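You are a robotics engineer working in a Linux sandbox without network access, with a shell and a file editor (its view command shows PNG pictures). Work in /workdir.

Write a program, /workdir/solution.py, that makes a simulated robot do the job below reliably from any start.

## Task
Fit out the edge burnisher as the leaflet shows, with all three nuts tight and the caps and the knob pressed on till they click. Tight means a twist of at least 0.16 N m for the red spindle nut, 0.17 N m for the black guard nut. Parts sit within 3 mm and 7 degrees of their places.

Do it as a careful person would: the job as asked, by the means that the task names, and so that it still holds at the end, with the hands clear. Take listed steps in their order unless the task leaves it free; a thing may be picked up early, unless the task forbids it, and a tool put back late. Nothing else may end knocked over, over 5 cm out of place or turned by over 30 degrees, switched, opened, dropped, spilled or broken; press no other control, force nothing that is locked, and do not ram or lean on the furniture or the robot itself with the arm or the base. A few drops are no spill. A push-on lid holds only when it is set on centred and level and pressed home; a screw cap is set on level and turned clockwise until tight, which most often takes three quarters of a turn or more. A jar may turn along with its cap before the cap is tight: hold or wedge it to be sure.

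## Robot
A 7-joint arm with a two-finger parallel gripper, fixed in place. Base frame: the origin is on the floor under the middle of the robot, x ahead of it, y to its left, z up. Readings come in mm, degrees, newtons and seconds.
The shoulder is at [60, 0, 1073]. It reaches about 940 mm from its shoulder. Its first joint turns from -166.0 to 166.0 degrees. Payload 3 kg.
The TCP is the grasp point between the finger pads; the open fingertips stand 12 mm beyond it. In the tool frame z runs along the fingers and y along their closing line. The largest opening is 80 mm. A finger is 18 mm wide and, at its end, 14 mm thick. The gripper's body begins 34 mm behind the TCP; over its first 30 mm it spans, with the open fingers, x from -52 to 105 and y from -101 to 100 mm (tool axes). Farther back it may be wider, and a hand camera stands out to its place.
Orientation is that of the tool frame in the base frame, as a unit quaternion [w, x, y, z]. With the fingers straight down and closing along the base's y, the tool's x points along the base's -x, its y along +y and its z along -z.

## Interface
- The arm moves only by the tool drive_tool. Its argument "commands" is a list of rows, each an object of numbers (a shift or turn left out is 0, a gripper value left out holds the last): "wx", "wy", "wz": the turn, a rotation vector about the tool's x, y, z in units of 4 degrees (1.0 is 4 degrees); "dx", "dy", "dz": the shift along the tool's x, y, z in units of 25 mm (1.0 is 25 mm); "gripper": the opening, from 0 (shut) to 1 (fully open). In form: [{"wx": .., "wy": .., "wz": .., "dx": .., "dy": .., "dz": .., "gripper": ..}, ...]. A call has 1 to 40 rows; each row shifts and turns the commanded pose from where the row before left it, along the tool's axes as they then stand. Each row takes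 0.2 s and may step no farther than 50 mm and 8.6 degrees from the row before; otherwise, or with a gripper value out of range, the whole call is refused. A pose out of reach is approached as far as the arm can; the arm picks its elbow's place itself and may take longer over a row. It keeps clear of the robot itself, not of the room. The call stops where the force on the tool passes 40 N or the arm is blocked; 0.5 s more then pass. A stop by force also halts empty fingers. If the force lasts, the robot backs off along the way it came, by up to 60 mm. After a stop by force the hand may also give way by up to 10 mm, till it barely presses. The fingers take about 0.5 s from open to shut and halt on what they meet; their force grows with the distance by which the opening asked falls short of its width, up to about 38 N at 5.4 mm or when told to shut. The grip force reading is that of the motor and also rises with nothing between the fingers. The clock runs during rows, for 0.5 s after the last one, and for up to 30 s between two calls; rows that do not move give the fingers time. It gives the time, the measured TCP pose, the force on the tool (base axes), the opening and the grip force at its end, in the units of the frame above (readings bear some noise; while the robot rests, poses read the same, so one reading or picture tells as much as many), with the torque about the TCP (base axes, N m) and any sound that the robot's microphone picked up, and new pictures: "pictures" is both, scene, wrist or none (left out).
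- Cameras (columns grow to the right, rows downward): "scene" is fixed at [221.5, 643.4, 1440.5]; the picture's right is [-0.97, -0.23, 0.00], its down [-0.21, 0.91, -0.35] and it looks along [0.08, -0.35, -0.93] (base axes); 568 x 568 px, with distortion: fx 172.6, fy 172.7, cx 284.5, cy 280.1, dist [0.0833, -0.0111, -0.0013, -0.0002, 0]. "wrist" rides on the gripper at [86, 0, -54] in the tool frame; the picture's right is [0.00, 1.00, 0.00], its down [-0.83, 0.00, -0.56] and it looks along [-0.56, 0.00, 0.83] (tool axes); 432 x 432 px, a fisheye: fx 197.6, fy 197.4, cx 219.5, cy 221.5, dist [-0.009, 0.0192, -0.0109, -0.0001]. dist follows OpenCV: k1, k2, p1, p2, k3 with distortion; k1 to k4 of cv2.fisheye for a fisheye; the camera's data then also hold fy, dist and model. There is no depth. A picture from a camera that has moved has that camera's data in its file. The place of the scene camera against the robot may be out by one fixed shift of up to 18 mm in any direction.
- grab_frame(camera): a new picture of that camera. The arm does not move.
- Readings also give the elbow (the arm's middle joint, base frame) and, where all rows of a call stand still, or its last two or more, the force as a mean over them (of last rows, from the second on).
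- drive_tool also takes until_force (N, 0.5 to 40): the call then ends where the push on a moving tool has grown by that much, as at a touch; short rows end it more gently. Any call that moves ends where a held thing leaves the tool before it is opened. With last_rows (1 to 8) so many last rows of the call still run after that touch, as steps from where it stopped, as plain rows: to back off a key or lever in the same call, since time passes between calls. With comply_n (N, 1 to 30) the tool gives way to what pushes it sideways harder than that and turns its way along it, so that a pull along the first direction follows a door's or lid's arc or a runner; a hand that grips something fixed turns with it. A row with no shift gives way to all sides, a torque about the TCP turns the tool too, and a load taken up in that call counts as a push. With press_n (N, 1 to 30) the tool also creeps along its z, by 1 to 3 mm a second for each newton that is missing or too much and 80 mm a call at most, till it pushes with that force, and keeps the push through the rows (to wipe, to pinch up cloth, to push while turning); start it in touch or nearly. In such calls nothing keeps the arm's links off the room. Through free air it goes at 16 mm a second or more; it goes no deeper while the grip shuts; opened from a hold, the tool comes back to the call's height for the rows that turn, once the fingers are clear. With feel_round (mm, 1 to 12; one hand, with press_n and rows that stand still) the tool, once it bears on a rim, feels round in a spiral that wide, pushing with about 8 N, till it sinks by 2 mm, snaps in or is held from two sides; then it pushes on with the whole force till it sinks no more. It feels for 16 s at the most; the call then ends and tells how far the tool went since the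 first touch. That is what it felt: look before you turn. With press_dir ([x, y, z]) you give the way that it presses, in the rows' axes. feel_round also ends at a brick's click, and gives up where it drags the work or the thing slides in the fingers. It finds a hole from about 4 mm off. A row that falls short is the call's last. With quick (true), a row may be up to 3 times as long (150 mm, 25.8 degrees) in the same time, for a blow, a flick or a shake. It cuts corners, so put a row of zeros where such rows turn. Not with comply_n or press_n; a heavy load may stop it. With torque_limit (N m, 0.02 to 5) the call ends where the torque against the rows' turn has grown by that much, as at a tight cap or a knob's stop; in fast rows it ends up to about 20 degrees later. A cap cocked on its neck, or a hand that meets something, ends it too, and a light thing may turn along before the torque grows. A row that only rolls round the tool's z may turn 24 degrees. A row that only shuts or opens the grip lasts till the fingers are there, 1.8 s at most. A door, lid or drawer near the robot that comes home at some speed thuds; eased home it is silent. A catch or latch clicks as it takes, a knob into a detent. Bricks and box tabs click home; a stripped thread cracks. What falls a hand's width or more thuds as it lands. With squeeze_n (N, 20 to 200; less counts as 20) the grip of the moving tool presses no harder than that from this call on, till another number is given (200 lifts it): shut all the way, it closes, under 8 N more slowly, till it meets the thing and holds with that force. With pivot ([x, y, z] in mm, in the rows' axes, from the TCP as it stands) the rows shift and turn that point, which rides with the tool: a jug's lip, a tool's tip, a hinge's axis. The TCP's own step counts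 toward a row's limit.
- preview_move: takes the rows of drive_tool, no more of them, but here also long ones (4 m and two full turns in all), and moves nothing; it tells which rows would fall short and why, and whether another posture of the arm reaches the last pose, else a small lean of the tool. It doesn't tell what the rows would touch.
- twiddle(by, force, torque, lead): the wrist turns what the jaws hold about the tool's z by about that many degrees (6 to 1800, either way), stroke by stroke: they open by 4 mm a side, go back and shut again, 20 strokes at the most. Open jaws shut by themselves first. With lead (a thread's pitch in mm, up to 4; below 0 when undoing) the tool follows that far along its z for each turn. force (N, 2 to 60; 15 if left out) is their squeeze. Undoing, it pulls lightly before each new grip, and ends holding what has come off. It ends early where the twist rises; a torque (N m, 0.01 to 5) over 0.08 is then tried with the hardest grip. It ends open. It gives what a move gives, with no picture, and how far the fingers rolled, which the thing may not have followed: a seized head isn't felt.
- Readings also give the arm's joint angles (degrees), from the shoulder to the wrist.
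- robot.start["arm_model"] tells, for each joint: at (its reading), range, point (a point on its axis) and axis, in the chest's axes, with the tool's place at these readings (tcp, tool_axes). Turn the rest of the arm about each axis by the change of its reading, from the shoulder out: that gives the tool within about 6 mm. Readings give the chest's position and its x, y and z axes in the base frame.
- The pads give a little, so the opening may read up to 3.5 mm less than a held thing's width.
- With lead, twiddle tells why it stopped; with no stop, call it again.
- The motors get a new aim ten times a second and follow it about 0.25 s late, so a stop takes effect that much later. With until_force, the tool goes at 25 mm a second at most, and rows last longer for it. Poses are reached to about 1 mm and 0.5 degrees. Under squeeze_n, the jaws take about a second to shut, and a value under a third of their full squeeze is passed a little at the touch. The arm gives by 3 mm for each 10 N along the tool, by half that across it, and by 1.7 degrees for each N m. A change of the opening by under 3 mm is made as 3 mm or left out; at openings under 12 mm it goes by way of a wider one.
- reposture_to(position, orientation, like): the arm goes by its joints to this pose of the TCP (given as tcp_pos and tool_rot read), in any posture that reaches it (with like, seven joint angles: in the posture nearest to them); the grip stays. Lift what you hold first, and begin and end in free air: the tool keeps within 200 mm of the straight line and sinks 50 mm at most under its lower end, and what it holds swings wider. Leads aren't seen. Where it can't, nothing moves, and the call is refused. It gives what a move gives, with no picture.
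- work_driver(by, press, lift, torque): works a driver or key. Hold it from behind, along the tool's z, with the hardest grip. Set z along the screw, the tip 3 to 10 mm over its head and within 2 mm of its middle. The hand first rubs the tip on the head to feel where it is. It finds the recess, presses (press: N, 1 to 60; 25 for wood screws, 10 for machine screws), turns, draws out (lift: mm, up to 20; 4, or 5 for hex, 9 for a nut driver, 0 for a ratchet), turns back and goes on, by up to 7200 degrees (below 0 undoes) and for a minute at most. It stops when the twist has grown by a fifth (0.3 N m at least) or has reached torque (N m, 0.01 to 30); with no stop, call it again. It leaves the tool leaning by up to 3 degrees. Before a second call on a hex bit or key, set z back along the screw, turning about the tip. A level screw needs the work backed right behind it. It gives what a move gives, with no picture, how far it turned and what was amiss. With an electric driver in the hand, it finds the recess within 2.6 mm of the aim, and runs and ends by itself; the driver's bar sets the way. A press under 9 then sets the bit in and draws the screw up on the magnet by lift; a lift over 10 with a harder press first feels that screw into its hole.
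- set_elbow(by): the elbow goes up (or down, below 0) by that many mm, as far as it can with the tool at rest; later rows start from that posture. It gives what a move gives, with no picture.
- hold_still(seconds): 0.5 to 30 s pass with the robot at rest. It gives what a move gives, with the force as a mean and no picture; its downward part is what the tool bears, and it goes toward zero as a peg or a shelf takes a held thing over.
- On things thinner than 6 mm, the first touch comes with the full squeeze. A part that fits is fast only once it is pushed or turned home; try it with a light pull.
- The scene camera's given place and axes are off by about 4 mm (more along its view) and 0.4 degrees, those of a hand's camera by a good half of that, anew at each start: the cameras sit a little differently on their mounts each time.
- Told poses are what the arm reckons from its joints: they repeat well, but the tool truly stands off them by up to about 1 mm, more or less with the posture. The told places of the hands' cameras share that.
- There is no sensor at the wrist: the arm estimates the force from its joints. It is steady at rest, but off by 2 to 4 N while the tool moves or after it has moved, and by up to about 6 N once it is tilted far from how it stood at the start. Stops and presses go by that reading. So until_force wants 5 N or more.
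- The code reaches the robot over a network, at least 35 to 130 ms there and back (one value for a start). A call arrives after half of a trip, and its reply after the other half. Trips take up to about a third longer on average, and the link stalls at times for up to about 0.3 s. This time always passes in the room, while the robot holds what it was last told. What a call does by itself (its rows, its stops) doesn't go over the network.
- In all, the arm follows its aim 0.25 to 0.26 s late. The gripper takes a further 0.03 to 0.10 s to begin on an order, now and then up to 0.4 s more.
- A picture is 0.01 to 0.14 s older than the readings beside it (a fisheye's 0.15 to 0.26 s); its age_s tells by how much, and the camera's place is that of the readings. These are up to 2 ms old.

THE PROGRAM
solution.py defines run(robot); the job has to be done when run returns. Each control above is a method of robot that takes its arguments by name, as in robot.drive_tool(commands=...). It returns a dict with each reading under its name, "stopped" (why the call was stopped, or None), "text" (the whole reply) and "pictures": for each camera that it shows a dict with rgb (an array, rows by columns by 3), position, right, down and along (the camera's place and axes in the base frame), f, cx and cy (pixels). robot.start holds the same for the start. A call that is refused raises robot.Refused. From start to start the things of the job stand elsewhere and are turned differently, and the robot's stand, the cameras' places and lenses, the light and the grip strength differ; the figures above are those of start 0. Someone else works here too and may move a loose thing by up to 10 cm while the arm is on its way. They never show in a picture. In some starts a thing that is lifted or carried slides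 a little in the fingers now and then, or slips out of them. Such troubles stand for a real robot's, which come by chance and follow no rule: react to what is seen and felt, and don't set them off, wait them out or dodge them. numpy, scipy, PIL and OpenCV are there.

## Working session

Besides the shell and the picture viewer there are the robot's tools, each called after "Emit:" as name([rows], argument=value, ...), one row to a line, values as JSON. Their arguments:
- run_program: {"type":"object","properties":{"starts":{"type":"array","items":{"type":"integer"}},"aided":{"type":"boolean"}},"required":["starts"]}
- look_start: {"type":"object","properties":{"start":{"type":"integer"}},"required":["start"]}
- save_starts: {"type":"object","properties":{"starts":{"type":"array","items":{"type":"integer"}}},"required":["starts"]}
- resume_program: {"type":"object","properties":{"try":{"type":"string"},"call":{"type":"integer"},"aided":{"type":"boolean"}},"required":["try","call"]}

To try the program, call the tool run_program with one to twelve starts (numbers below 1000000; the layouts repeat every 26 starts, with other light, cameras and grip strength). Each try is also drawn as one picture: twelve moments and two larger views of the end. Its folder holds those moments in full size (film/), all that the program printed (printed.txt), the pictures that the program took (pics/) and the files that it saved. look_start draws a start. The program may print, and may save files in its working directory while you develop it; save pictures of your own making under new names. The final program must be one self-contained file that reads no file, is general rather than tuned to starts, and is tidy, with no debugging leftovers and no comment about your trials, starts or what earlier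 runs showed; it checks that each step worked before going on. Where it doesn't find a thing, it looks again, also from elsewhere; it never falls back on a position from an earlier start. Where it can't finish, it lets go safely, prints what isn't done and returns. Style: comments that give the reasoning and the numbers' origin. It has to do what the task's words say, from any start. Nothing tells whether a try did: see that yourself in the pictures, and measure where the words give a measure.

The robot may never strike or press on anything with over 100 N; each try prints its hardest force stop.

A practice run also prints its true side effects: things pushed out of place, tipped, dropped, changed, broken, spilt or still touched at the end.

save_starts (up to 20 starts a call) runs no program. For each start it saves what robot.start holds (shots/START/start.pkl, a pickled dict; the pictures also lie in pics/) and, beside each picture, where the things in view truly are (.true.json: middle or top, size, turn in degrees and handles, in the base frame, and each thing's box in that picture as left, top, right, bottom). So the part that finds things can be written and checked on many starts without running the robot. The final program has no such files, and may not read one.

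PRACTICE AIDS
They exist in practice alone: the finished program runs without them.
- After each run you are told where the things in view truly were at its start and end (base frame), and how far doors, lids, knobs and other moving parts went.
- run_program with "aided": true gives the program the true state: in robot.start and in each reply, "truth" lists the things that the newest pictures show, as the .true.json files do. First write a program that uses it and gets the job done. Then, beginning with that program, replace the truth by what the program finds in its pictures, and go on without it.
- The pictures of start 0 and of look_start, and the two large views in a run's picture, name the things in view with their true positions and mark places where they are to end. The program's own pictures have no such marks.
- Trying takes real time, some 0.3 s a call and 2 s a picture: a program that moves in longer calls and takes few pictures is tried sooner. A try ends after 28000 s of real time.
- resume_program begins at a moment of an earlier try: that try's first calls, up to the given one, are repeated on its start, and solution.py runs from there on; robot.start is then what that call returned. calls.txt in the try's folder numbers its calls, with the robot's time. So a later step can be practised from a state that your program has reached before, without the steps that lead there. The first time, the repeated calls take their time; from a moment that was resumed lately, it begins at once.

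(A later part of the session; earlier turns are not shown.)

```bash
cd /workdir; ls; ls src dev; wc -l src/*; ls runs | tail -30
```

```text
dev
pics
runs
shots
solution.py
src
start0
dev:
__pycache__
base.py
build.sh
cal.py
col.py
det.py
dims.py
ex.py
fit.py
fk.py
geo1.py
geo2.py
geo3.py
geo4.py
geo5.py
green.py
lay.py
leaf.py
lib.py
plan.py
scan.py
scan2.py
sl.py
stroke.py
tri.py
worlds.pkl
x006.pkl

src:
a_geo.py
b_arm.py
c_view.py
d_parts.py
e_find.py
f_bench.py
g_job.py
t_dev.py
t_survey.py
   73 src/a_geo.py
  159 src/b_arm.py
  183 src/c_view.py
  163 src/d_parts.py
   91 src/e_find.py
   95 src/f_bench.py
  421 src/g_job.py
   31 src/t_dev.py
   23 src/t_survey.py
 1239 total
009_start0
010_start0
011_start0
012_start0
013_start0
014_start0
015_start0
016_start0
017_start0
018_start0
019_start0
019_start1
019_start2
019_start3
019_start4
019_start5
019_start6
019_start7
019_start8
019_start9
020_start1
020_start10
020_start11
020_start12
020_start13
020_start14
020_start15
020_start4
020_start7
020_start8
```

```bash
cd /workdir; cat src/a_geo.py src/b_arm.py
```

```text
import copy
import math
from collections import Counter, namedtuple
from functools import cached_property

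import cv2
import numpy as np
from scipy import ndimage
from scipy.spatial.transform import Rotation

UP = np.array([0.0, 0.0, 1.0])
TABLE = 740.0           # height of the bench top
DECK = 800.0            # height of the burnisher's top face


class Trouble(Exception):
    """A step did not go as planned; the caller may look again and retry."""


# ---------------------------------------------------------------- geometry

def rotz(deg):
    c, s = math.cos(math.radians(deg)), math.sin(math.radians(deg))
    return np.array([[c, -s, 0], [s, c, 0], [0, 0, 1]])


def roty(deg):
    c, s = math.cos(math.radians(deg)), math.sin(math.radians(deg))
    return np.array([[c, 0, s], [0, 1, 0], [-s, 0, c]])


def heading(deg):
    return rotz(deg)[:, 0]


def bearing(v):
    return math.degrees(math.atan2(v[1], v[0]))


def wrap(deg, middle=0.0):
    return (deg - middle + 180) % 360 - 180 + middle


def unit(v):
    return v / (np.linalg.norm(v, axis=-1, keepdims=True) + 1e-9)


def dot(a, b):
    return (a * b).sum(-1)


def flat(v):
    return math.hypot(v[0], v[1])


def at_height(p, z):
    return np.array([p[0], p[1], z], float)


def hand_axes(yaw, lean=0.0):
    """Fingers down and closing level, the camera looking toward `yaw`.
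    A positive lean lifts the camera and points the fingers to its side."""
    return rotz(yaw) @ np.diag([-1.0, 1.0, -1.0]) @ roty(lean)


def yaw_and_lean(axes):
    yaw = bearing(axes[:, 1]) - 90
    return yaw, math.degrees(math.atan2(-axes[:, 2] @ heading(yaw), -axes[2, 2]))


def fingertip(lean):
    """How far the lowest corner of a finger hangs under the TCP."""
    return 12 * math.cos(math.radians(lean)) + 9.5 * abs(math.sin(math.radians(lean)))


# ---------------------------------------------------------------- the arm

class Arm:
    """Drives the tool to poses. Rows are relative to the commanded pose, so that is tracked here."""

    def __init__(self, robot):
        self.robot = robot
        self.reply = robot.start
        self.shoulder = np.array(robot.start["chest position"]) + robot.start["arm_model"]["point"][0]
        self.opening = 80.0
        self.sounds = []
        self.adopt()

    def measured(self):
        w, x, y, z = self.reply["tool_rot"]
        return np.array(self.reply["tcp_pos"], float), Rotation.from_quat([x, y, z, w]).as_matrix()

    def adopt(self):
        self.p, self.axes = self.measured()

    @property
    def width(self):
        return self.reply["gripper_width"]

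    def note(self, reply):
        self.reply = reply
        self.sounds += [line for line in reply["text"].split("\n") if line.startswith("heard")]
        return reply

    def posture(self, p, axes):
        """For tool poses reached with the elbow up: wrist centre, forearm direction, joint angles, and
        the room left to the arm's limits (about mm or degrees, negative when out of reach).
        The link lengths and the elbow's offsets (as angles) are those of arm_model."""
        upper, fore = 326.6, 392.8
        # The wrist centre lies on a circle round the tool's axis; the last joint's angle says where.
        roll = np.radians(np.arange(-224.0, 135, 4))
        x, y, z = (axes[..., None, :, i] for i in range(3))
        link = y * np.sin(roll)[:, None] - x * np.cos(roll)[:, None]
        wrist = p[..., None, :] - 207 * z - 88 * link - self.shoulder
        span = np.linalg.norm(wrist, axis=-1)
        out = unit(wrist)
        dip = np.arccos(np.clip((span ** 2 + fore ** 2 - upper ** 2) / (2 * span * fore), -1, 1)) + 0.212
        forearm = out * np.cos(dip)[..., None] - unit(UP - out * out[..., 2:]) * np.sin(dip)[..., None]
        slope, side, hinge = np.arccos(out[..., 2]), unit(np.cross(UP, out)), np.cross(link, z)
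        lift = slope - np.arccos(np.clip((span ** 2 + upper ** 2 - fore ** 2) / (2 * span * upper), -1, 1)) - 0.255
        q = np.degrees(np.stack([np.arctan2(out[..., 1], out[..., 0]), lift, 0 * lift, slope + dip - lift,
                                 np.arctan2(dot(np.cross(side, hinge), forearm), dot(side, hinge)),
                                 np.arctan2(dot(forearm, link), dot(forearm, z)), roll + 0 * lift], -1))
        room = np.min([717 - span, 171 - q[..., 3], q[..., 5] + 23, 170 - q[..., 5], 158 - abs(q[..., 6] + 45)], 0)
        # The wrist's hinge has to stand square to the forearm; of the two ways, take the unflipped one.
        best = np.argmax(0.1 * dot(hinge, side) - abs(dot(hinge, forearm)), -1)[..., None, None]
        wrist, forearm, q, room = (np.take_along_axis(a, best, -2)[..., 0, :] for a in (wrist, forearm, q, room[..., None]))
        return wrist + self.shoulder, forearm, q, room[..., 0]

    def straighten(self):
        """Rows let the upper arm twist away bit by bit until poses fall out of reach; this undoes it.
        The tool dips on the way, by under a millimetre for each degree, so it rises first."""
        twist = abs(self.reply["joint angles"][2])
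        if twist < 20:
            return
        self.go(self.p + 0.7 * twist * UP)
        x, y, z, w = Rotation.from_matrix(self.axes).as_quat()
        try:
            self.note(self.robot.reposture_to(position=self.p.tolist(), orientation=[float(v) for v in (w, x, y, z)],
                                              like=self.posture(self.p, self.axes)[2].tolist()))
        except self.robot.Refused:
            self.note(self.robot.set_elbow(by=200))

    def rows(self, poses, step=45.0, turn=8.0):
        """Rows through the poses in straight legs, each with the pose that it leads to."""
        p, axes, out = self.p, self.axes, []
        for goal, goal_axes in poses:
            spin = Rotation.from_matrix(axes.T @ goal_axes).as_rotvec(degrees=True)
            n = max(1, math.ceil(np.linalg.norm(goal - p) / step), math.ceil(np.linalg.norm(spin) / turn))
            shift = (goal - p) / n
            for _ in range(n):
                numbers = [*(axes.T @ shift / 25), *(spin / n / 4)]
                p, axes = p + shift, axes @ Rotation.from_rotvec(spin / n, degrees=True).as_matrix()
                out.append((dict(zip(("dx", "dy", "dz", "wx", "wy", "wz"), map(float, numbers))), p, axes))
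        return out

    def follow(self, poses, step=45.0, opening=None, rest=False, turn=8.0, **options):
        """Moves through free air; anything that ends the move early is trouble."""
        rows = self.rows(poses + poses[-1:] * rest, step, turn)
        if opening is not None and opening != self.opening:
            rows[0][0]["gripper"] = opening / 80
            self.opening = opening
        for i in range(0, len(rows), 40):
            reply = self.note(self.robot.drive_tool(commands=[r[0] for r in rows[i:i + 40]], **options))
            if reply["stopped"] or "out of reach" in reply["text"]:
                self.adopt()
                raise Trouble("a move ended early: " + (reply["stopped"] or "out of reach")[:90])
            self.p, self.axes = rows[i:i + 40][-1][1:]
        # The tool rests within a millimetre of its aim, so the reading slowly cures any error in the tracking.
        p, axes = self.measured()
        self.p = self.p + 0.3 * (p - self.p)
        self.axes = self.axes @ Rotation.from_rotvec(0.3 * Rotation.from_matrix(self.axes.T @ axes).as_rotvec()).as_matrix()

    def go(self, p, axes=None, **options):
        self.follow([(np.array(p, float), self.axes if axes is None else axes)], **options)

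    def settle(self, p, axes, point):
        """Brings a point of the tool to within a quarter of a millimetre of where the pose puts it.
        The joints stick by up to a millimetre, so each correction comes with a small hop."""
        self.go(p, axes, step=15, rest=True)
        for _ in range(6):
            at, now = self.measured()
            miss, twist = p + axes @ point - at - now @ point, Rotation.from_matrix(axes @ now.T).as_rotvec()
            if flat(miss) < 0.25 and np.linalg.norm(twist) < math.radians(0.35):
                break
            turn = Rotation.from_rotvec(0.7 * twist).as_matrix()
            goal = self.p + 0.8 * at_height(miss, 0) + self.axes @ point - turn @ self.axes @ point
            self.follow([(self.p + 2 * UP, self.axes), (goal, turn @ self.axes)], rest=True)

    def touch(self, shift, force=7.0, step=2.0):
        """Moves slowly by `shift` unless it meets something; tells whether it did."""
        start, way, rows = self.p, unit(shift), self.rows([(self.p + shift, self.axes)], step)
        for i in range(0, len(rows), 40):
            reply = self.note(self.robot.drive_tool(commands=[r[0] for r in rows[i:i + 40]], until_force=force))
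            if reply["stopped"]:
                self.p = start + way * ((self.measured()[0] - start) @ way)
                return True
        self.p = start + shift
        return False

    def press(self, force, seconds=2.0, **options):
        """Pushes straight down."""
        self.note(self.robot.drive_tool(commands=[{}] * round(seconds / 0.2), press_n=force,
                                        press_dir=(-self.axes[2]).tolist(), **options))
        self.adopt()

    def jaws(self, opening, **options):
        self.opening = opening
        self.note(self.robot.drive_tool(commands=[{"gripper": opening / 80}, {}, {}], **options))

    def polar(self, p, axes):
        """Bearing and distance from the shoulder, height, yaw against that bearing (unwrapped
        about the middle of the last joint's range) and lean."""
        yaw, lean = yaw_and_lean(axes)
        turn = bearing(p - self.shoulder)
        return np.array([turn, flat(p - self.shoulder), p[2], wrap(yaw - turn, 45), lean])

    def from_polar(self, turn, radius, z, yaw, lean):
        return at_height(self.shoulder + radius * heading(turn), z), hand_axes(turn + yaw, lean)

    def arc(self, stops):
        """Poses between polar stops: these keep off the robot's own column and the wrist's end stop."""
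        poses = []
        for a, b in zip(stops, stops[1:]):
            d = b - a
            length = math.hypot(math.radians(d[0]) * max(a[1], b[1]), d[1], d[2])
            n = max(1, math.ceil(length / 44), math.ceil(math.hypot(d[0] + d[3], d[4]) / 7.9))
            poses += [self.from_polar(*(a + d * (i + 1) / n)) for i in range(n)]
        return poses

    def picture(self):
        return View(self.robot.grab_frame(camera="wrist")["pictures"]["wrist"], self.width)
```

```bash
cd /workdir; cat src/c_view.py src/d_parts.py
```

```text
# ---------------------------------------------------------------- pictures

class View:
    """One picture from the wrist camera, taken with the fingers `width` apart."""

    def __init__(self, shot, width):
        self.rgb, self.width = shot["rgb"], width
        u, _, vt = np.linalg.svd(np.array([shot["right"], shot["down"], shot["along"]], float).T)
        self.told = np.array(shot["position"], float), u @ vt
        self.p, self.axes = self.told
        self.f = np.array([shot["f"], shot["fy"]])
        self.centre = np.array([shot["cx"], shot["cy"]])
        self.k = np.array(shot["dist"], float)

    def remount(self, mount):
        """Applies the camera's shift (mm) and turn (degrees) on its mount, in its own axes."""
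        p, axes = self.told
        self.p = p + axes @ mount[:3]
        self.axes = axes @ Rotation.from_rotvec(mount[3:], degrees=True).as_matrix()
        return self

    def seen_from(self, origin, axes):
        """The same picture, with its camera given in another frame."""
        view = copy.copy(self)
        view.p, view.axes = (self.p - origin) @ axes, axes.T @ self.axes
        return view

    def project(self, points):
        q = (points - self.p) @ self.axes
        r = np.hypot(q[..., 0], q[..., 1]) + 1e-9
        t = np.arctan2(r, q[..., 2])
        t2, k = t * t, self.k
        return q[..., :2] * (t * (1 + t2 * (k[0] + t2 * (k[1] + t2 * (k[2] + t2 * k[3])))) / r)[..., None] * self.f + self.centre

    def on_level(self, pixels, z):
        """Where the rays through these pixels meet the level z."""
        matrix = np.array([[self.f[0], 0, self.centre[0]], [0, self.f[1], self.centre[1]], [0, 0, 1]])
        xy = cv2.fisheye.undistortPoints(np.asarray(pixels, float).reshape(-1, 1, 2), matrix, self.k)[:, 0]
        rays = np.c_[xy, np.ones(len(xy))] @ self.axes.T
        return self.p + rays * ((z - self.p[2]) / np.minimum(rays[:, 2], -1e-3))[:, None]

    def clear(self, pixels):
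        """Which pixels show the room: inside the lens's circle, and off the fingers and the hand's body."""
        u, v = pixels[..., 0] - self.centre[0], pixels[..., 1] - self.centre[1]
        between = (abs(u) < 0.82 * self.width - 3) & (v < 112)
        return (np.hypot(u, v + 5) < 204) & ((v < 36) | between)

    def sample(self, image, pixels, how=cv2.INTER_LINEAR):
        grid = pixels.reshape(-1, pixels.shape[-2], 2).astype(np.float32)
        return cv2.remap(image, grid, None, how).reshape(pixels.shape[:-1] + image.shape[2:])

    @cached_property
    def tones(self):
        """The picture on a scale that weighs dark and bright edges more alike."""
        return np.sqrt(cv2.GaussianBlur(self.rgb.astype(np.float32), (0, 0), 0.6) + 4)

    @cached_property
    def gradients(self):
        return [cv2.Sobel(self.tones, -1, 1 - i, i, scale=1 / 8) for i in (0, 1)]

    @cached_property
    def colours(self):
        """Per pixel, against the bench's wood: log of red/green, of blue/green, and of brightness.
        The wood is the commonest warm colour in sight, so this takes out the camera's cast, and its
        brightness is taken locally, which takes out soft shadows."""
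        logs = np.log(cv2.GaussianBlur(self.rgb.astype(np.float32), (0, 0), 0.7) + 6)
        tint, bright = logs[..., [0, 2]] - logs[..., [1]], logs[..., 1]
        room = self.clear(np.dstack(np.indices(bright.shape)[::-1]))
        hand = np.median(tint[-50:-25, 170:270], (0, 1))        # the hand's body is a neutral grey
        seen = tint[room]
        wood = hand + [0.095, -0.14]                            # and the wood is this much warmer
        for radius in (0.12, 0.06):
            near = np.linalg.norm(seen - wood, axis=1) < radius
            wood = np.median(seen[near], 0) if near.sum() > 500 else wood
        tint = tint - wood
        weight = (room & (np.linalg.norm(tint, axis=2) < 0.07)).astype(np.float32) + 1e-4
        local = cv2.GaussianBlur(bright * weight, (0, 0), 9) / cv2.GaussianBlur(weight, (0, 0), 9)
        return np.dstack([tint, bright - local]).astype(np.float32)

    @cached_property
    def foreign(self):
        """From 0 on wood to 1 on anything else. The grain strays by about 0.04 in tint."""
        return np.clip(np.linalg.norm(self.colours / np.float32([0.1, 0.11, 0.6]), axis=2) * 1.4 - 0.8, 0, 1)

    def trace(self, points, tangents):
        """The pixels of an outline, and the directions along and across it."""
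        pixels = self.project(points)
        along = unit(self.project(points + 0.3 * tangents) - pixels)
        return pixels, along, along[..., ::-1] * [1, -1]

    def edges(self, points, tangents, reach):
        """For points of an outline: the strongest edge within `reach` pixels across it,
        the direction across, and a weight that is zero where there is no edge."""
        pixels, along, across = self.trace(points, tangents)
        steps = np.arange(-reach - 1, reach + 1.01, 0.5)
        line = pixels[:, None] + steps[:, None] * across[:, None]
        profile = sum(self.sample(self.tones, line + s * along[:, None], cv2.INTER_CUBIC) for s in (-1, 0, 1)) / 3
        slope = np.linalg.norm(profile[:, 2:] - profile[:, :-2], axis=2)
        n, i = np.arange(len(points)), np.argmax(slope[:, 1:-1], 1) + 1
        a, b, c = slope[n, i - 1], slope[n, i], slope[n, i + 1]
        offset = steps[i + 1] + 0.25 * (a - c) / np.minimum(a - 2 * b + c, -1e-6)
        good = (b >= a) & (b >= c) & (b > 0.2) & self.clear(pixels)
        return pixels + across * np.where(good, offset, 0)[:, None], across, np.where(good, np.minimum(b, 1.5) / 1.5, 0)


# ---------------------------------------------------------------- fitting outlines to pictures
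# An outline is an array of points with their tangents, n x 6.

def circle(x, y, z, radius, n=24):
    c, s = np.cos(np.arange(n) * 2 * np.pi / n), np.sin(np.arange(n) * 2 * np.pi / n)
    return np.c_[x + radius * c, y + radius * s, z + 0 * c, -s, c, 0 * c]


def line(a, b, n):
    a, b = np.array(a, float), np.array(b, float)
    return np.c_[a + (np.arange(n)[:, None] + 0.5) / n * (b - a), np.tile(unit(b - a), (n, 1))]


def flanks(eye, x, y, low, high, radius, n=8):
    """The two sides of an upright cylinder as seen from `eye`."""
    gap = eye - [x, y, 0]
    spread = math.degrees(math.acos(min(1.0, radius / (flat(gap) + 1e-6))))
    feet = [[x, y, 0] + radius * heading(bearing(gap) + s * spread) for s in (1, -1)]
    return np.vstack([line(at_height(f, low), at_height(f, high), n) for f in feet])


def turned(pose):
    """The axes of a pose (x, y, z, yaw, tilt about the base's x, tilt about its y)."""
    tilt = Rotation.from_rotvec(pose[..., [4, 5, 3]] * [1, 1, 0], degrees=True)
    return (tilt * Rotation.from_rotvec(pose[..., 3:4] * UP, degrees=True)).as_matrix()


def best_pose(views, outline, poses):
    """Of poses that lie close together, the one whose outline runs along the most contrast."""
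    axes, middle, score = turned(poses).transpose(0, 2, 1), len(poses) // 2, np.zeros(len(poses))
    for view in views:
        shape = outline(axes[middle] @ (view.p - poses[middle, :3]))
        pixels, _, across = view.trace(shape[:, :3] @ axes + poses[:, None, :3], shape[:, 3:] @ axes)
        slope = sum(view.sample(g, pixels) * across[..., [i]] for i, g in enumerate(view.gradients))
        score += np.sqrt(np.linalg.norm(slope, axis=-1)) @ view.clear(pixels[middle])
    return poses[np.argmax(score)]


def fit(views, outline, pose, leeway, reaches=(1.5, 1.5), mount=None):
    """Moves a thing's outline onto the edges in the views. `outline(eye)` gives it in the thing's own
    frame, `leeway` how far each number of the pose is expected to be off (0 holds it). With `mount`,
    the camera's mount is fitted too. Returns the pose (and mount), and the share of the outline
    that found an edge within 0.7 pixels, a weak edge counting for less."""
    start = np.r_[pose, [] if mount is None else mount].astype(float)
    leeway = np.r_[leeway, [] if mount is None else [8, 8, 8, 1, 1, 1]].astype(float)
    loose, x, share = np.flatnonzero(leeway), start.copy(), 0.0

    def misses(x, found):
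        axes, out = turned(x), []
        for view, (points, edge, across, _) in zip(views, found):
            if mount is not None:
                view.remount(x[6:])
            out.append(dot(view.project(points @ axes.T + x[:3]) - edge, across))
        return np.concatenate(out)

    for reach in reaches:
        axes, found, in_sight = turned(x), [], 0
        for view in views:
            if mount is not None:
                view.remount(x[6:])
            shape = outline((view.p - x[:3]) @ axes)
            points = shape[:, :3] @ axes.T + x[:3]
            found.append((shape[:, :3], *view.edges(points, shape[:, 3:] @ axes.T, reach)))
            in_sight += view.clear(view.project(points)).sum()
        strength = np.concatenate([f[3] for f in found])
        miss = misses(x, found)
        slopes = np.stack([(misses(x + 0.02 * np.eye(len(x))[i], found) - miss) / 0.02 for i in loose], 1)
        step = np.zeros(len(loose))
        for scale in np.geomspace(reach, reach / 5, 6):
            # Cauchy weights shed the edges of other things. A point counts as good to half a pixel.
            weight = 4 * strength / (1 + ((miss + slopes @ step) / scale) ** 2)
            step = np.linalg.solve(slopes.T * weight @ slopes + np.diag(leeway[loose] ** -2.0),
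                                   (start - x)[loose] / leeway[loose] ** 2 - slopes.T * weight @ miss)
        x[loose] += step
        share = strength[abs(misses(x, found)) < 0.7].sum() / max(in_sight, 20)
    return x, share


# ---------------------------------------------------------------- the things
# A shape is a few upright solids, each x, y, half length, half width, radius, bottom, top.
# The sizes were measured in close-up pictures from several sides.

def tier(radius, low, high, x=0.0, y=0.0):
    return [x, y, 0, 0, radius, low, high]


def box(x0, x1, y0, y1, low, high):
    return [(x0 + x1) / 2, (y0 + y1) / 2, (x1 - x0) / 2, (y1 - y0) / 2, 0, low, high]


def gaps(points, solids):
    """How far points lie beside, below and above each solid."""
    x, y, a, b, radius, low, high = solids.T
    dx, dy, z = abs(points[..., :1] - x) - a, abs(points[..., 1:2] - y) - b, points[..., 2:]
    return np.hypot(np.maximum(dx, 0), np.maximum(dy, 0)) + np.minimum(np.maximum(dx, dy), 0) - radius, low - z, z - high


# A way to hold a part: where the TCP goes in its frame, how high the fingertips stay above its foot,
# the directions that the camera may look in, and the width between the pads.
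Grip = namedtuple("Grip", "x y tips yaws width")


class Kind:
    """What the parts of one kind share. `colour` is on the scale of View.colours."""

    def __init__(self, name, solids, holes=(), colour=None, grips=(), squeeze=200):
        self.name, self.solids, self.holes = name, np.array(solids, float), holes
        self.colour, self.grips, self.squeeze = colour, grips, squeeze
        self.height = self.solids[:, 6].max()
        self.radius = max(math.hypot(abs(x) + a, abs(y) + b) + r for x, y, a, b, r, _, _ in solids)
        self.round = not self.solids[:, :4].any()

    def hides(self, points, eye):
        """Which points the shape hides from `eye`."""
        rays = points[:, None] + unit(eye - points)[:, None] * np.arange(1, 2 * max(self.radius, self.height), 1.5)[:, None]
        return (np.max(gaps(rays, self.solids), 0) < -0.1).any((1, 2))

    def outline(self, eye):
        shape = [circle(*hole, 12) for hole in self.holes]
        for x, y, a, b, radius, low, high in self.solids:
            if radius:
                n = 24 if radius > 6 else 12
                shape += [circle(x, y, low, radius, n), circle(x, y, high, radius, n),
                          flanks(eye, x, y, low, high, radius, math.ceil((high - low) / 5))]
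                continue
            corners = [np.array([x + i * a, y + j * b, 0]) for i, j in ((1, 1), (-1, 1), (-1, -1), (1, -1))]
            for c, d in zip(corners, corners[1:] + corners[:1]):
                shape += [line(c + z * UP, d + z * UP, math.ceil(flat(d - c) / 7)) for z in (low, high)]
                shape += [line(c + low * UP, c + high * UP, math.ceil((high - low) / 7))]
        shape = np.vstack(shape)
        joints = (np.max(gaps(shape[:, :3], self.solids), 0) < 0.1).sum(1) > 1
        return shape[~self.hides(shape[:, :3], eye) & ~joints]

    @cached_property
    def core(self):
        """Points well inside the shape, whose picture shows its colour from any side."""
        points = np.random.default_rng(0).uniform([-self.radius] * 2 + [0], [self.radius] * 2 + [self.height], (4000, 3))
        return points[np.max(gaps(points, self.solids), 0).min(1) < -1][:80]


def turned_part(name, tiers, bore, tips, colour, **more):
    width = 2 * max(radius for radius, _, high in tiers if high > tips)
    return Kind(name, [tier(*t) for t in tiers], [(0, 0, tiers[-1][2], bore)] if bore else [], colour,
                [Grip(0, 0, tips, range(0, 360, 10), width)], **more)


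# Tall parts are held high, so that the fingers stay above whatever they go into.
COLLAR = turned_part("drive collar", [(17.8, 0, 9.6)], 5.0, 1.5, (-0.12, 0.18, 0.25))
FELT = turned_part("felt wheel", [(27.9, 0, 15.8)], 4.9, 2, (-0.09, 0.12, 0.6))
SPACER = turned_part("spacer", [(11.6, 0, 9.6)], 5.0, 1.5, (0.12, -0.57, 0.0))
DARK = turned_part("dark wheel", [(26.5, 0, 22)], 5.1, 2, (0.22, 0.0, -0.5))
PALE = turned_part("pale wheel", [(22.8, 0, 21.7)], 4.9, 2, (0.11, -0.2, 0.2))
FLANGE = turned_part("top flange", [(15.9, 0, 8.8)], 5.4, 1.5, (-0.1, 0.18, -0.55))
RED_NUT = turned_part("spindle nut", [(8, 0, 4.5), (14.5, 4.5, 15.2)], 3.7, 3, (0.97, 0.07, -0.6))
NUT = turned_part("guard nut", [(7, 0, 5), (11.9, 5, 15)], 2.6, 3, (-0.1, 0.18, -0.55))
AXLE = turned_part("guide axle", [(3, 0, 19), (9, 19, 27), (3.5, 27, 66)], 0, 38, (-0.09, 0.14, -0.05))
SPOOL = turned_part("guide spool", [(12.8, 0, 31.8)], 3.7, 14, (-0.09, 0.11, 0.4))
CAP = turned_part("axle cap", [(7.8, 0, 9.5), (5.2, 9.5, 13.2)], 0, 2.5, (-0.3, 0.86, -0.45))
KNOB = turned_part("speed knob", [(13, 0, 17.2)], 0, 3.5, (-0.13, 0.2, 0.05))
SOCKET = turned_part("wax socket", [(13.8, 0, 36)], 11, 22, (0.22, -0.76, -0.45))
WAX = turned_part("wax stick", [(10.2, 0, 51.6)], 0, 34.5, (0.26, -0.82, 0.0), squeeze=20)

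# These two are fitted in their first grip; the others only serve to bring them within better reach.
PAN = Kind("dust pan", [box(-35.2, 35.2, -26.5, 52, 0, 3), box(-35.2, -32, -26.5, 52, 0, 30),
                        box(32, 35.2, -26.5, 52, 0, 30), box(-35.2, 35.2, 48.8, 52, 0, 30),
                        box(-40, 40, -29.5, -26.5, 0, 34), box(-11.6, 11.6, -50.7, -29.5, 9, 27)],
           colour=(-0.11, 0.17, 0.15),
           grips=[Grip(0, -41.5, 12, (90, 270), 23.3), Grip(0, -38.6, 12, (0, 180), 24.2), Grip(0, 50.4, 14, (0, 180), 3.2),
                  Grip(33.6, 12, 14, (90, 270), 3.2), Grip(-33.6, 12, 14, (90, 270), 3.2)])
GUARD = Kind("guard", [box(-85, 85, -15, 15, 0, 3.3), box(-27, 27, -2.5, 1.5, 3, 92),
                       box(-27, -24, -15, -2.5, 3, 92), box(24, 27, -15, -2.5, 3, 92)],
             [(-68, 0, 3.3, 3.4), (68, 0, 3.3, 3.4)], (0.11, -1.3, 0.05),
             [Grip(0, -6, 68, (90, 270), 54), Grip(0, -0.5, 72, (0, 180), 4)])
BLOCK = Kind("block", [box(-45, 45, -20, 20, 0, 26)], [(-27, 0, 26, 4.4), (27, 0, 26, 4.4)], (0.04, -0.14, 0.25))
KIT = [PAN, COLLAR, FELT, SPACER, DARK, PALE, FLANGE, RED_NUT, GUARD, NUT, NUT, AXLE, AXLE, SPOOL, SPOOL, CAP, CAP,
       KNOB, SOCKET, WAX]

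# The leaflet leans back by 30 degrees from its foot, here as a flight of steps.
LEAFLET = Kind("leaflet", [box(-215, 215, 0.577 * (z - 20), 200, 0, z) for z in range(20, 300, 20)])

# In the burnisher's frame the origin is the middle of its top; x runs to the right and y to the back.
SPINDLE, RECESS, SHAFT = (0, 2.5), (-124, -1), (124, -1)
STUDS, AXLE_HOLES = [(68, 52.4), (-68, 52.4)], [(75, -45), (-75, -45)]


class Housing(Kind):
    def outline(self, eye):
        """Only the crisp edges: the rim of the top, its three holes and the spindle."""
        return np.vstack([line([-147, y, 0], [147, y, 0], 40) for y in (71, -71)]
                         + [line([x, -68, 0], [x, 68, 0], 20) for x in (150, -150)]
                         + [circle(*hole, 0, 3.3, 12) for hole in AXLE_HOLES]
                         + [circle(*RECESS, 0, 14), flanks(eye, *SPINDLE, 8, 84, 4.9, 12)])


BURNISHER = Housing("burnisher", [box(-150, 150, -71, 71, -60, 0), box(-172, 172, -14, 14, -60, -50),     # with lugs
                                  box(75, 97, 71, 112, -60, -25),                                         # the lead
                                  tier(5, 0, 108, *SPINDLE), tier(3, 0, 11, *SHAFT)]
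                    + [tier(3, 0, 18, *stud) for stud in STUDS])


class Thing:
    """Something of a kind at a pose: x, y, z of its foot, yaw, and two tilts."""

    def __init__(self, kind, p, yaw=0.0):
        self.kind, self.pose = kind, np.array([*p, yaw, 0, 0], float)

    @property
    def p(self):
        return self.pose[:3]

    @property
    def yaw(self):
        return self.pose[3]

    def world(self, points):
        return np.asarray(points, float) @ turned(self.pose).T + self.p

    def local(self, points):
        return (points - self.p) @ turned(self.pose)

    def refit(self, views, span, leeway=(1, 1, 0, 1, 0, 0)):
        """Slides it by up to `span` onto its edges in the views; returns the share of them that was found."""
        pixel = np.linalg.norm(views[0].p - self.p) / views[0].f[0]
        for reach, step in ((span, 1.5 * pixel), (pixel, pixel / 2)) if span else ():
            shifts = step * np.arange(-round(reach / step), round(reach / step) + 1)
            yaws = [0] if self.kind.round else np.degrees(shifts / self.kind.radius)
            poses = self.pose + np.stack(np.meshgrid(shifts, shifts, 0, yaws, 0, 0), -1).reshape(-1, 6)
            self.pose = best_pose(views, self.kind.outline, poses)
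        self.pose, share = fit(views, self.kind.outline, self.pose, np.multiply(leeway, [1, 1, 1, not self.kind.round, 1, 1]))
        return share

    def colour(self, views):
        return np.median([np.median(v.sample(v.colours, v.project(self.world(self.kind.core))), 0) for v in views], 0)

    def off_colour(self, views):
        """How far its colour is from its kind's; up to 1 is usual. Strong tints vary more, as does brightness."""
        usual = np.array(self.kind.colour)
        spread = 0.07 + 0.22 * math.hypot(*usual[:2])
        return np.linalg.norm((self.colour(views) - usual) / [spread, spread, 0.5])
```

```bash
cd /workdir; cat src/e_find.py src/f_bench.py src/t_dev.py
```

```text
# ---------------------------------------------------------------- finding things on the bench

def find_burnisher(view):
    """A first idea of its pose from the largest green patch, or None."""
    red, blue = view.colours[..., 0], view.colours[..., 1]
    green = (red < -0.2) & (red + 0.8 * blue < -0.12) & view.clear(np.dstack(np.indices(red.shape)[::-1]))
    labels, count = ndimage.label(ndimage.binary_opening(green, np.ones((5, 5))))
    if not count:
        return None
    patch = np.argwhere(labels == 1 + np.argmax(np.bincount(labels.ravel())[1:]))[:, ::-1]
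    centre, (a, b), yaw = cv2.minAreaRect(view.on_level(patch, DECK - 5)[:, :2].astype(np.float32))
    if not 220 < max(a, b) < 400:
        return None
    yaw = yaw if a > b else yaw - 90
    return Thing(BURNISHER, at_height(centre, DECK), yaw if heading(yaw + 90)[:2] @ centre > 0 else yaw + 180)


class Survey:
    """Maps the bench from several views: a spot is taken only if hardly any view sees wood through it."""

    STEP = 2.0

    def __init__(self, views, burnisher):
        self.views, self.burnisher = views, burnisher
        self.grid = np.stack(np.meshgrid(np.arange(-700, 700, self.STEP), np.arange(-300, 400, self.STEP), 0), -1)[:, :, 0]
        self.low = self.taken(TABLE + 6)
        labels, _ = ndimage.label(~self.low)
        wood = np.argwhere(labels == 1 + np.argmax(np.bincount(labels.ravel())[1:]))[:, ::-1]
        self.top = cv2.fillConvexPoly(np.zeros(labels.shape, np.uint8), cv2.convexHull(wood.astype(np.int32)), 1) > 0
        self.open = ndimage.binary_erosion(self.top, iterations=2) & (gaps(self.grid, BURNISHER.solids)[0].min(-1) > 4)

    def taken(self, z):
        points, votes = self.burnisher.world(self.grid + (z - DECK) * UP), []
        for view in self.views:
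            pixels = view.project(points)
            steep = np.linalg.norm(points - view.p, axis=2) < 1.8 * (view.p[2] - z)
            votes.append(np.where(view.clear(pixels) & steep, view.sample(view.foreign, pixels), 2))
        votes = np.sort(votes, 0)
        return np.take_along_axis(votes, (votes < 2).sum(0, keepdims=True) // 4, 0)[0] > 0.5

    def patches(self):
        labels, count = ndimage.label(ndimage.binary_opening(ndimage.binary_fill_holes(self.low & self.open), iterations=2))
        return [self.grid[labels == i + 1] for i in range(count)]

    def leaflet(self):
        """Its foot is the straight front edge of the large patch behind the burnisher."""
        patch = max(self.patches(), key=lambda points: (points[:, 1] > 100).sum())
        xs = np.unique(patch[:, 0])
        front = np.array([[x, patch[patch[:, 0] == x, 1].min(), 0] for x in xs])
        tries = [(abs((front - p) @ heading(yaw + 90)) < 4, yaw) for p in front[::10] for yaw in range(-40, 41)]
        on_line, yaw = max(tries, key=lambda t: t[0].sum())
        if on_line.sum() * self.STEP < 150:
            return None
        foot = (front[on_line][0] + front[on_line][-1]) / 2 - 4 * heading(yaw + 90)
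        return Thing(LEAFLET, self.burnisher.world(foot + (TABLE - DECK) * UP), self.burnisher.yaw + yaw)

    def guesses(self, kinds):
        """Things that might stand on the patches. Round ones stand where a patch is widest; white and
        steel sides can pass for wood, so the levels of an axle's collar and a spool's top count too."""
        def standing(kind, point, yaw=0.0):
            return Thing(kind, self.burnisher.world(point + (TABLE - DECK) * UP), self.burnisher.yaw + yaw)

        for z, group in ((6, [k for k in kinds if k.round]), (23, {AXLE} & kinds), (31, {SPOOL} & kinds)):
            solid = ndimage.binary_fill_holes(self.taken(TABLE + z) & self.open)
            depth = ndimage.gaussian_filter(ndimage.distance_transform_edt(solid), 1) * self.STEP
            labels, _ = ndimage.label(solid)
            small = np.bincount(labels.ravel())[labels] * self.STEP ** 2 < 15000
            peaks = (depth > ndimage.maximum_filter(depth, 11) - 0.3) & (depth > 2.5) & small
            labels, count = ndimage.label(peaks)
            for spot in ndimage.center_of_mass(peaks, labels, range(1, count + 1)):
                i, j = np.round(spot).astype(int)
                yield from (standing(k, self.grid[i, j]) for k in group if abs(k.radius - depth[i, j] - 1.5) < 4 + 0.2 * k.radius)
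        for patch in self.patches():
            if 1500 < len(patch) * self.STEP ** 2 < 15000:
                for kind in (k for k in kinds if not k.round):
                    yield from (standing(kind, point, yaw) for point, yaw in self.footings(kind, patch))

    def spots(self):
        """Places on the bench top, well away from its edges."""
        inner = ndimage.distance_transform_edt(np.pad(self.top, 1))[1:-1, 1:-1] * self.STEP > 70
        return self.burnisher.world(self.grid[::10, ::10][inner[::10, ::10]] + (TABLE - DECK) * UP)

    def footings(self, kind, patch):
        """The two poses, half a turn apart, in which the kind's footprint covers a patch best."""
        patch, best = patch[::3], []
        for yaws in (range(0, 180, 4), range(180, 360, 4)):
            tries = [(patch.mean(0) + shift * heading(yaw + 90), yaw) for yaw in yaws for shift in range(-16, 17, 4)]
            best.append(max(tries, key=lambda t: (gaps((patch - t[0]) @ rotz(t[1]), kind.solids)[0].min(1) < 1).sum()))
        return best


# ---------------------------------------------------------------- what is where, and where the hand fits

def skin(x0, x1, y0, y1, z0, z1, step):
    """Points on the faces of a box."""
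    ticks = [np.linspace(a, b, math.ceil((b - a) / step) + 1) for a, b in ((x0, x1), (y0, y1), (z0, z1))]
    points = np.stack(np.meshgrid(*ticks), -1).reshape(-1, 3)
    return points[((points == [x0, y0, z0]) | (points == [x1, y1, z1])).any(1)]


# The hand in the tool's frame, measured in the scene camera's pictures.
PALM = np.vstack([skin(-20, 20, -102, 102, -75, -34, 8), skin(-45, 45, -102, 102, -165, -75, 22),
                  skin(-53, -20, -17, 17, -75, -45, 8),                                           # the plug
                  skin(20, 70, -10, 10, -90, -69, 10), skin(70, 109, -14, 14, -90, -49, 9)])      # the camera
FINGER = np.vstack([skin(-9.5, 9.5, 0, 14.5, -7, 12, 5), skin(-9.5, 9.5, 0, 26, -34, -7, 7)])
JOINT = np.vstack([circle(0, 0, z, r, r // 4)[:, :3] for r, z in ((40, -62), (75, -58), (105, -30))])


Pose = namedtuple("Pose", "score p axes")          # of the tool; a score under zero rules it out


class Bench:
    """What is known to stand where."""

    def __init__(self, arm):
        self.arm, self.fixed, self.loose, self.spots = arm, [], [], None

    @property
    def things(self):
        return self.fixed + self.loose

    def views_of(self, thing, views):
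        """The four nearest views that have a free sight of it."""
        middle = thing.world([0, 0, thing.kind.height / 2])
        views = sorted((v for v in views if v.clear(v.project(middle))), key=lambda v: np.linalg.norm(v.p - middle))
        return [v for v in views[:8] if not any(t.kind.hides(t.local(middle[None]), t.local(v.p))[0]
                                                for t in self.fixed if t.kind.height > 50)][:4]

    def identify(self, survey, wanted):
        """Fits each guess to the views and keeps the best ones that do not overlap, as many of each kind as wanted."""
        def rated(guesses):
            for guess in guesses:
                views = self.views_of(guess, survey.views)
                if views and guess.off_colour(views) < 2.5:
                    share = guess.refit(views, 4 if guess.kind.round else 8)
                    yield share - 0.15 * max(0, guess.off_colour(views) - 0.8), guess

        def overlap(a, b):
            in_block = {a.kind, b.kind} == {AXLE, BLOCK} and a.p[2] != b.p[2]
            return not in_block and gaps(a.local(b.world(b.kind.core)), a.kind.solids)[0].min() < 0

        left, found = Counter([*wanted, BLOCK]), list(rated(survey.guesses({*wanted, BLOCK})))
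        found += list(rated(Thing(AXLE, block.world([x, y, 7])) for score, block in found
                            if block.kind is BLOCK and score > 0.3 for x, y, _, _ in BLOCK.holes))
        self.loose = []
        for score, thing in sorted(found, key=lambda f: -f[0]):
            if score > 0.2 and left[thing.kind] and not any(overlap(other, thing) for other in self.loose):
                left[thing.kind] -= 1
                self.loose.append(thing)

    def clearance(self, p, axes, opening, things, load=None):
        """For tool poses: how far the hand, the wrist and a load (points in the tool's frame) stay from
        the things. Heights are known better than places, so they count double."""
        finger = FINGER + [0, opening / 2, 0]
        hand = np.vstack([PALM, finger, finger * [1, -1, 1]] + ([] if load is None else [load]))
        wrist, forearm, _, _ = self.arm.posture(p, axes)
        points = np.concatenate([p[:, None] + hand @ axes.transpose(0, 2, 1), wrist[:, None] + JOINT,
                                 (wrist - 130 * forearm)[:, None] + JOINT], 1)
        least = np.where(points[..., 2].min(1) < TABLE + 1, -1.0, 50.0)
        for thing in things:
            near = points[..., 2] < thing.p[2] + thing.kind.height + 25
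            near[near] = np.hypot(*(points[near][:, :2] - thing.p[:2]).T) < thing.kind.radius + 50
            if near.any():
                beside, _, above = gaps(thing.local(points[near]), thing.kind.solids)
                np.minimum.at(least, np.nonzero(near)[0], np.maximum(beside, 2 * above).min(1))
        return least

    def poses(self, way, grip, lean, things):
        """For each direction of a grip, the tool's pose at the last of the part's poses `way`, rated by
        the worst of them: 3 mm of clearance are needed and 14 are plenty, and likewise some spare reach."""
        scores = []
        for part in way:
            p = np.tile(part.world([grip.x, grip.y, grip.tips + fingertip(lean)]), (len(grip.yaws), 1))
            axes = np.array([hand_axes(part.yaw + yaw, lean) for yaw in grip.yaws])
            room = np.min([self.arm.posture(q, axes)[3] for q in (p, p * [1, 1, 0] + 960 * UP)], 0)
            clear, ok = np.zeros(len(p)), room > 2
            if ok.any():
                clear[ok] = self.clearance(p[ok], axes[ok], opening_for(grip), things)
            scores.append(np.where(clear > 3, np.minimum(clear, 14) + 0.15 * np.minimum(room, 30), -1))
        return [Pose(*pose) for pose in zip(np.min(scores, 0), p, axes)]


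def opening_for(grip):
    return min(80.0, grip.width + 12)

import pickle, traceback, os
JOB = None; NPIC = 0; CALLS = 0; STEP = ''
def fmt(a):
    if isinstance(a, (np.ndarray, list, tuple)) and len(a) and not isinstance(a[0], str): return '[' + ' '.join(f'{float(v):.2f}'.rstrip('0').rstrip('.') for v in a) + ']'
    return f'{a:.2f}' if isinstance(a, (float, np.floating)) else str(a)
def log(*a, views=(), thing=None):
    global NPIC
    tag = ''
    for v in views[:1]:
        pickle.dump(dict(rgb=v.rgb, width=v.width, p=v.p, axes=v.axes, f=v.f, centre=v.centre, k=v.k, kind=thing.kind.name, pose=thing.pose.copy(), tag=a[0]), open(f'p{NPIC:03d}.pkl', 'wb')); tag = f'p{NPIC:03d}'; NPIC += 1
    LOG.write(f"{JOB.arm.reply['time']:.0f} c{CALLS} {tag} " + ' '.join(map(fmt, a)) + '\n'); LOG.flush()
class Spy:
    def __init__(s, robot): s.r = robot
    def __getattr__(s, n):
        f = getattr(s.r, n)
        if n in ('start', 'Refused'): return f
        def call(**k):
            global CALLS
            CALLS += 1; r = f(**k)
            if r.get('stopped') and 'as much as was asked' not in r['stopped']: log('STOPPED', n, r['stopped'][:200])
            for l in r['text'].split('\n'):
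                if l.startswith('heard'): log(l)
            if n == 'twiddle' or 'feel_round' in k: log('TEXT', ' | '.join(l for l in r['text'].split('\n') if not l.startswith(('tool_rot', 'joint', 'elbow', 'chest', 'time')))[:600])
            return r
        return call
def run(robot):
    global JOB, LOG
    LOG = open('log.txt', 'w'); JOB = Job(Spy(robot))
    try: JOB.run()
    except Exception: print(traceback.format_exc()[-700:]); log(traceback.format_exc())
```

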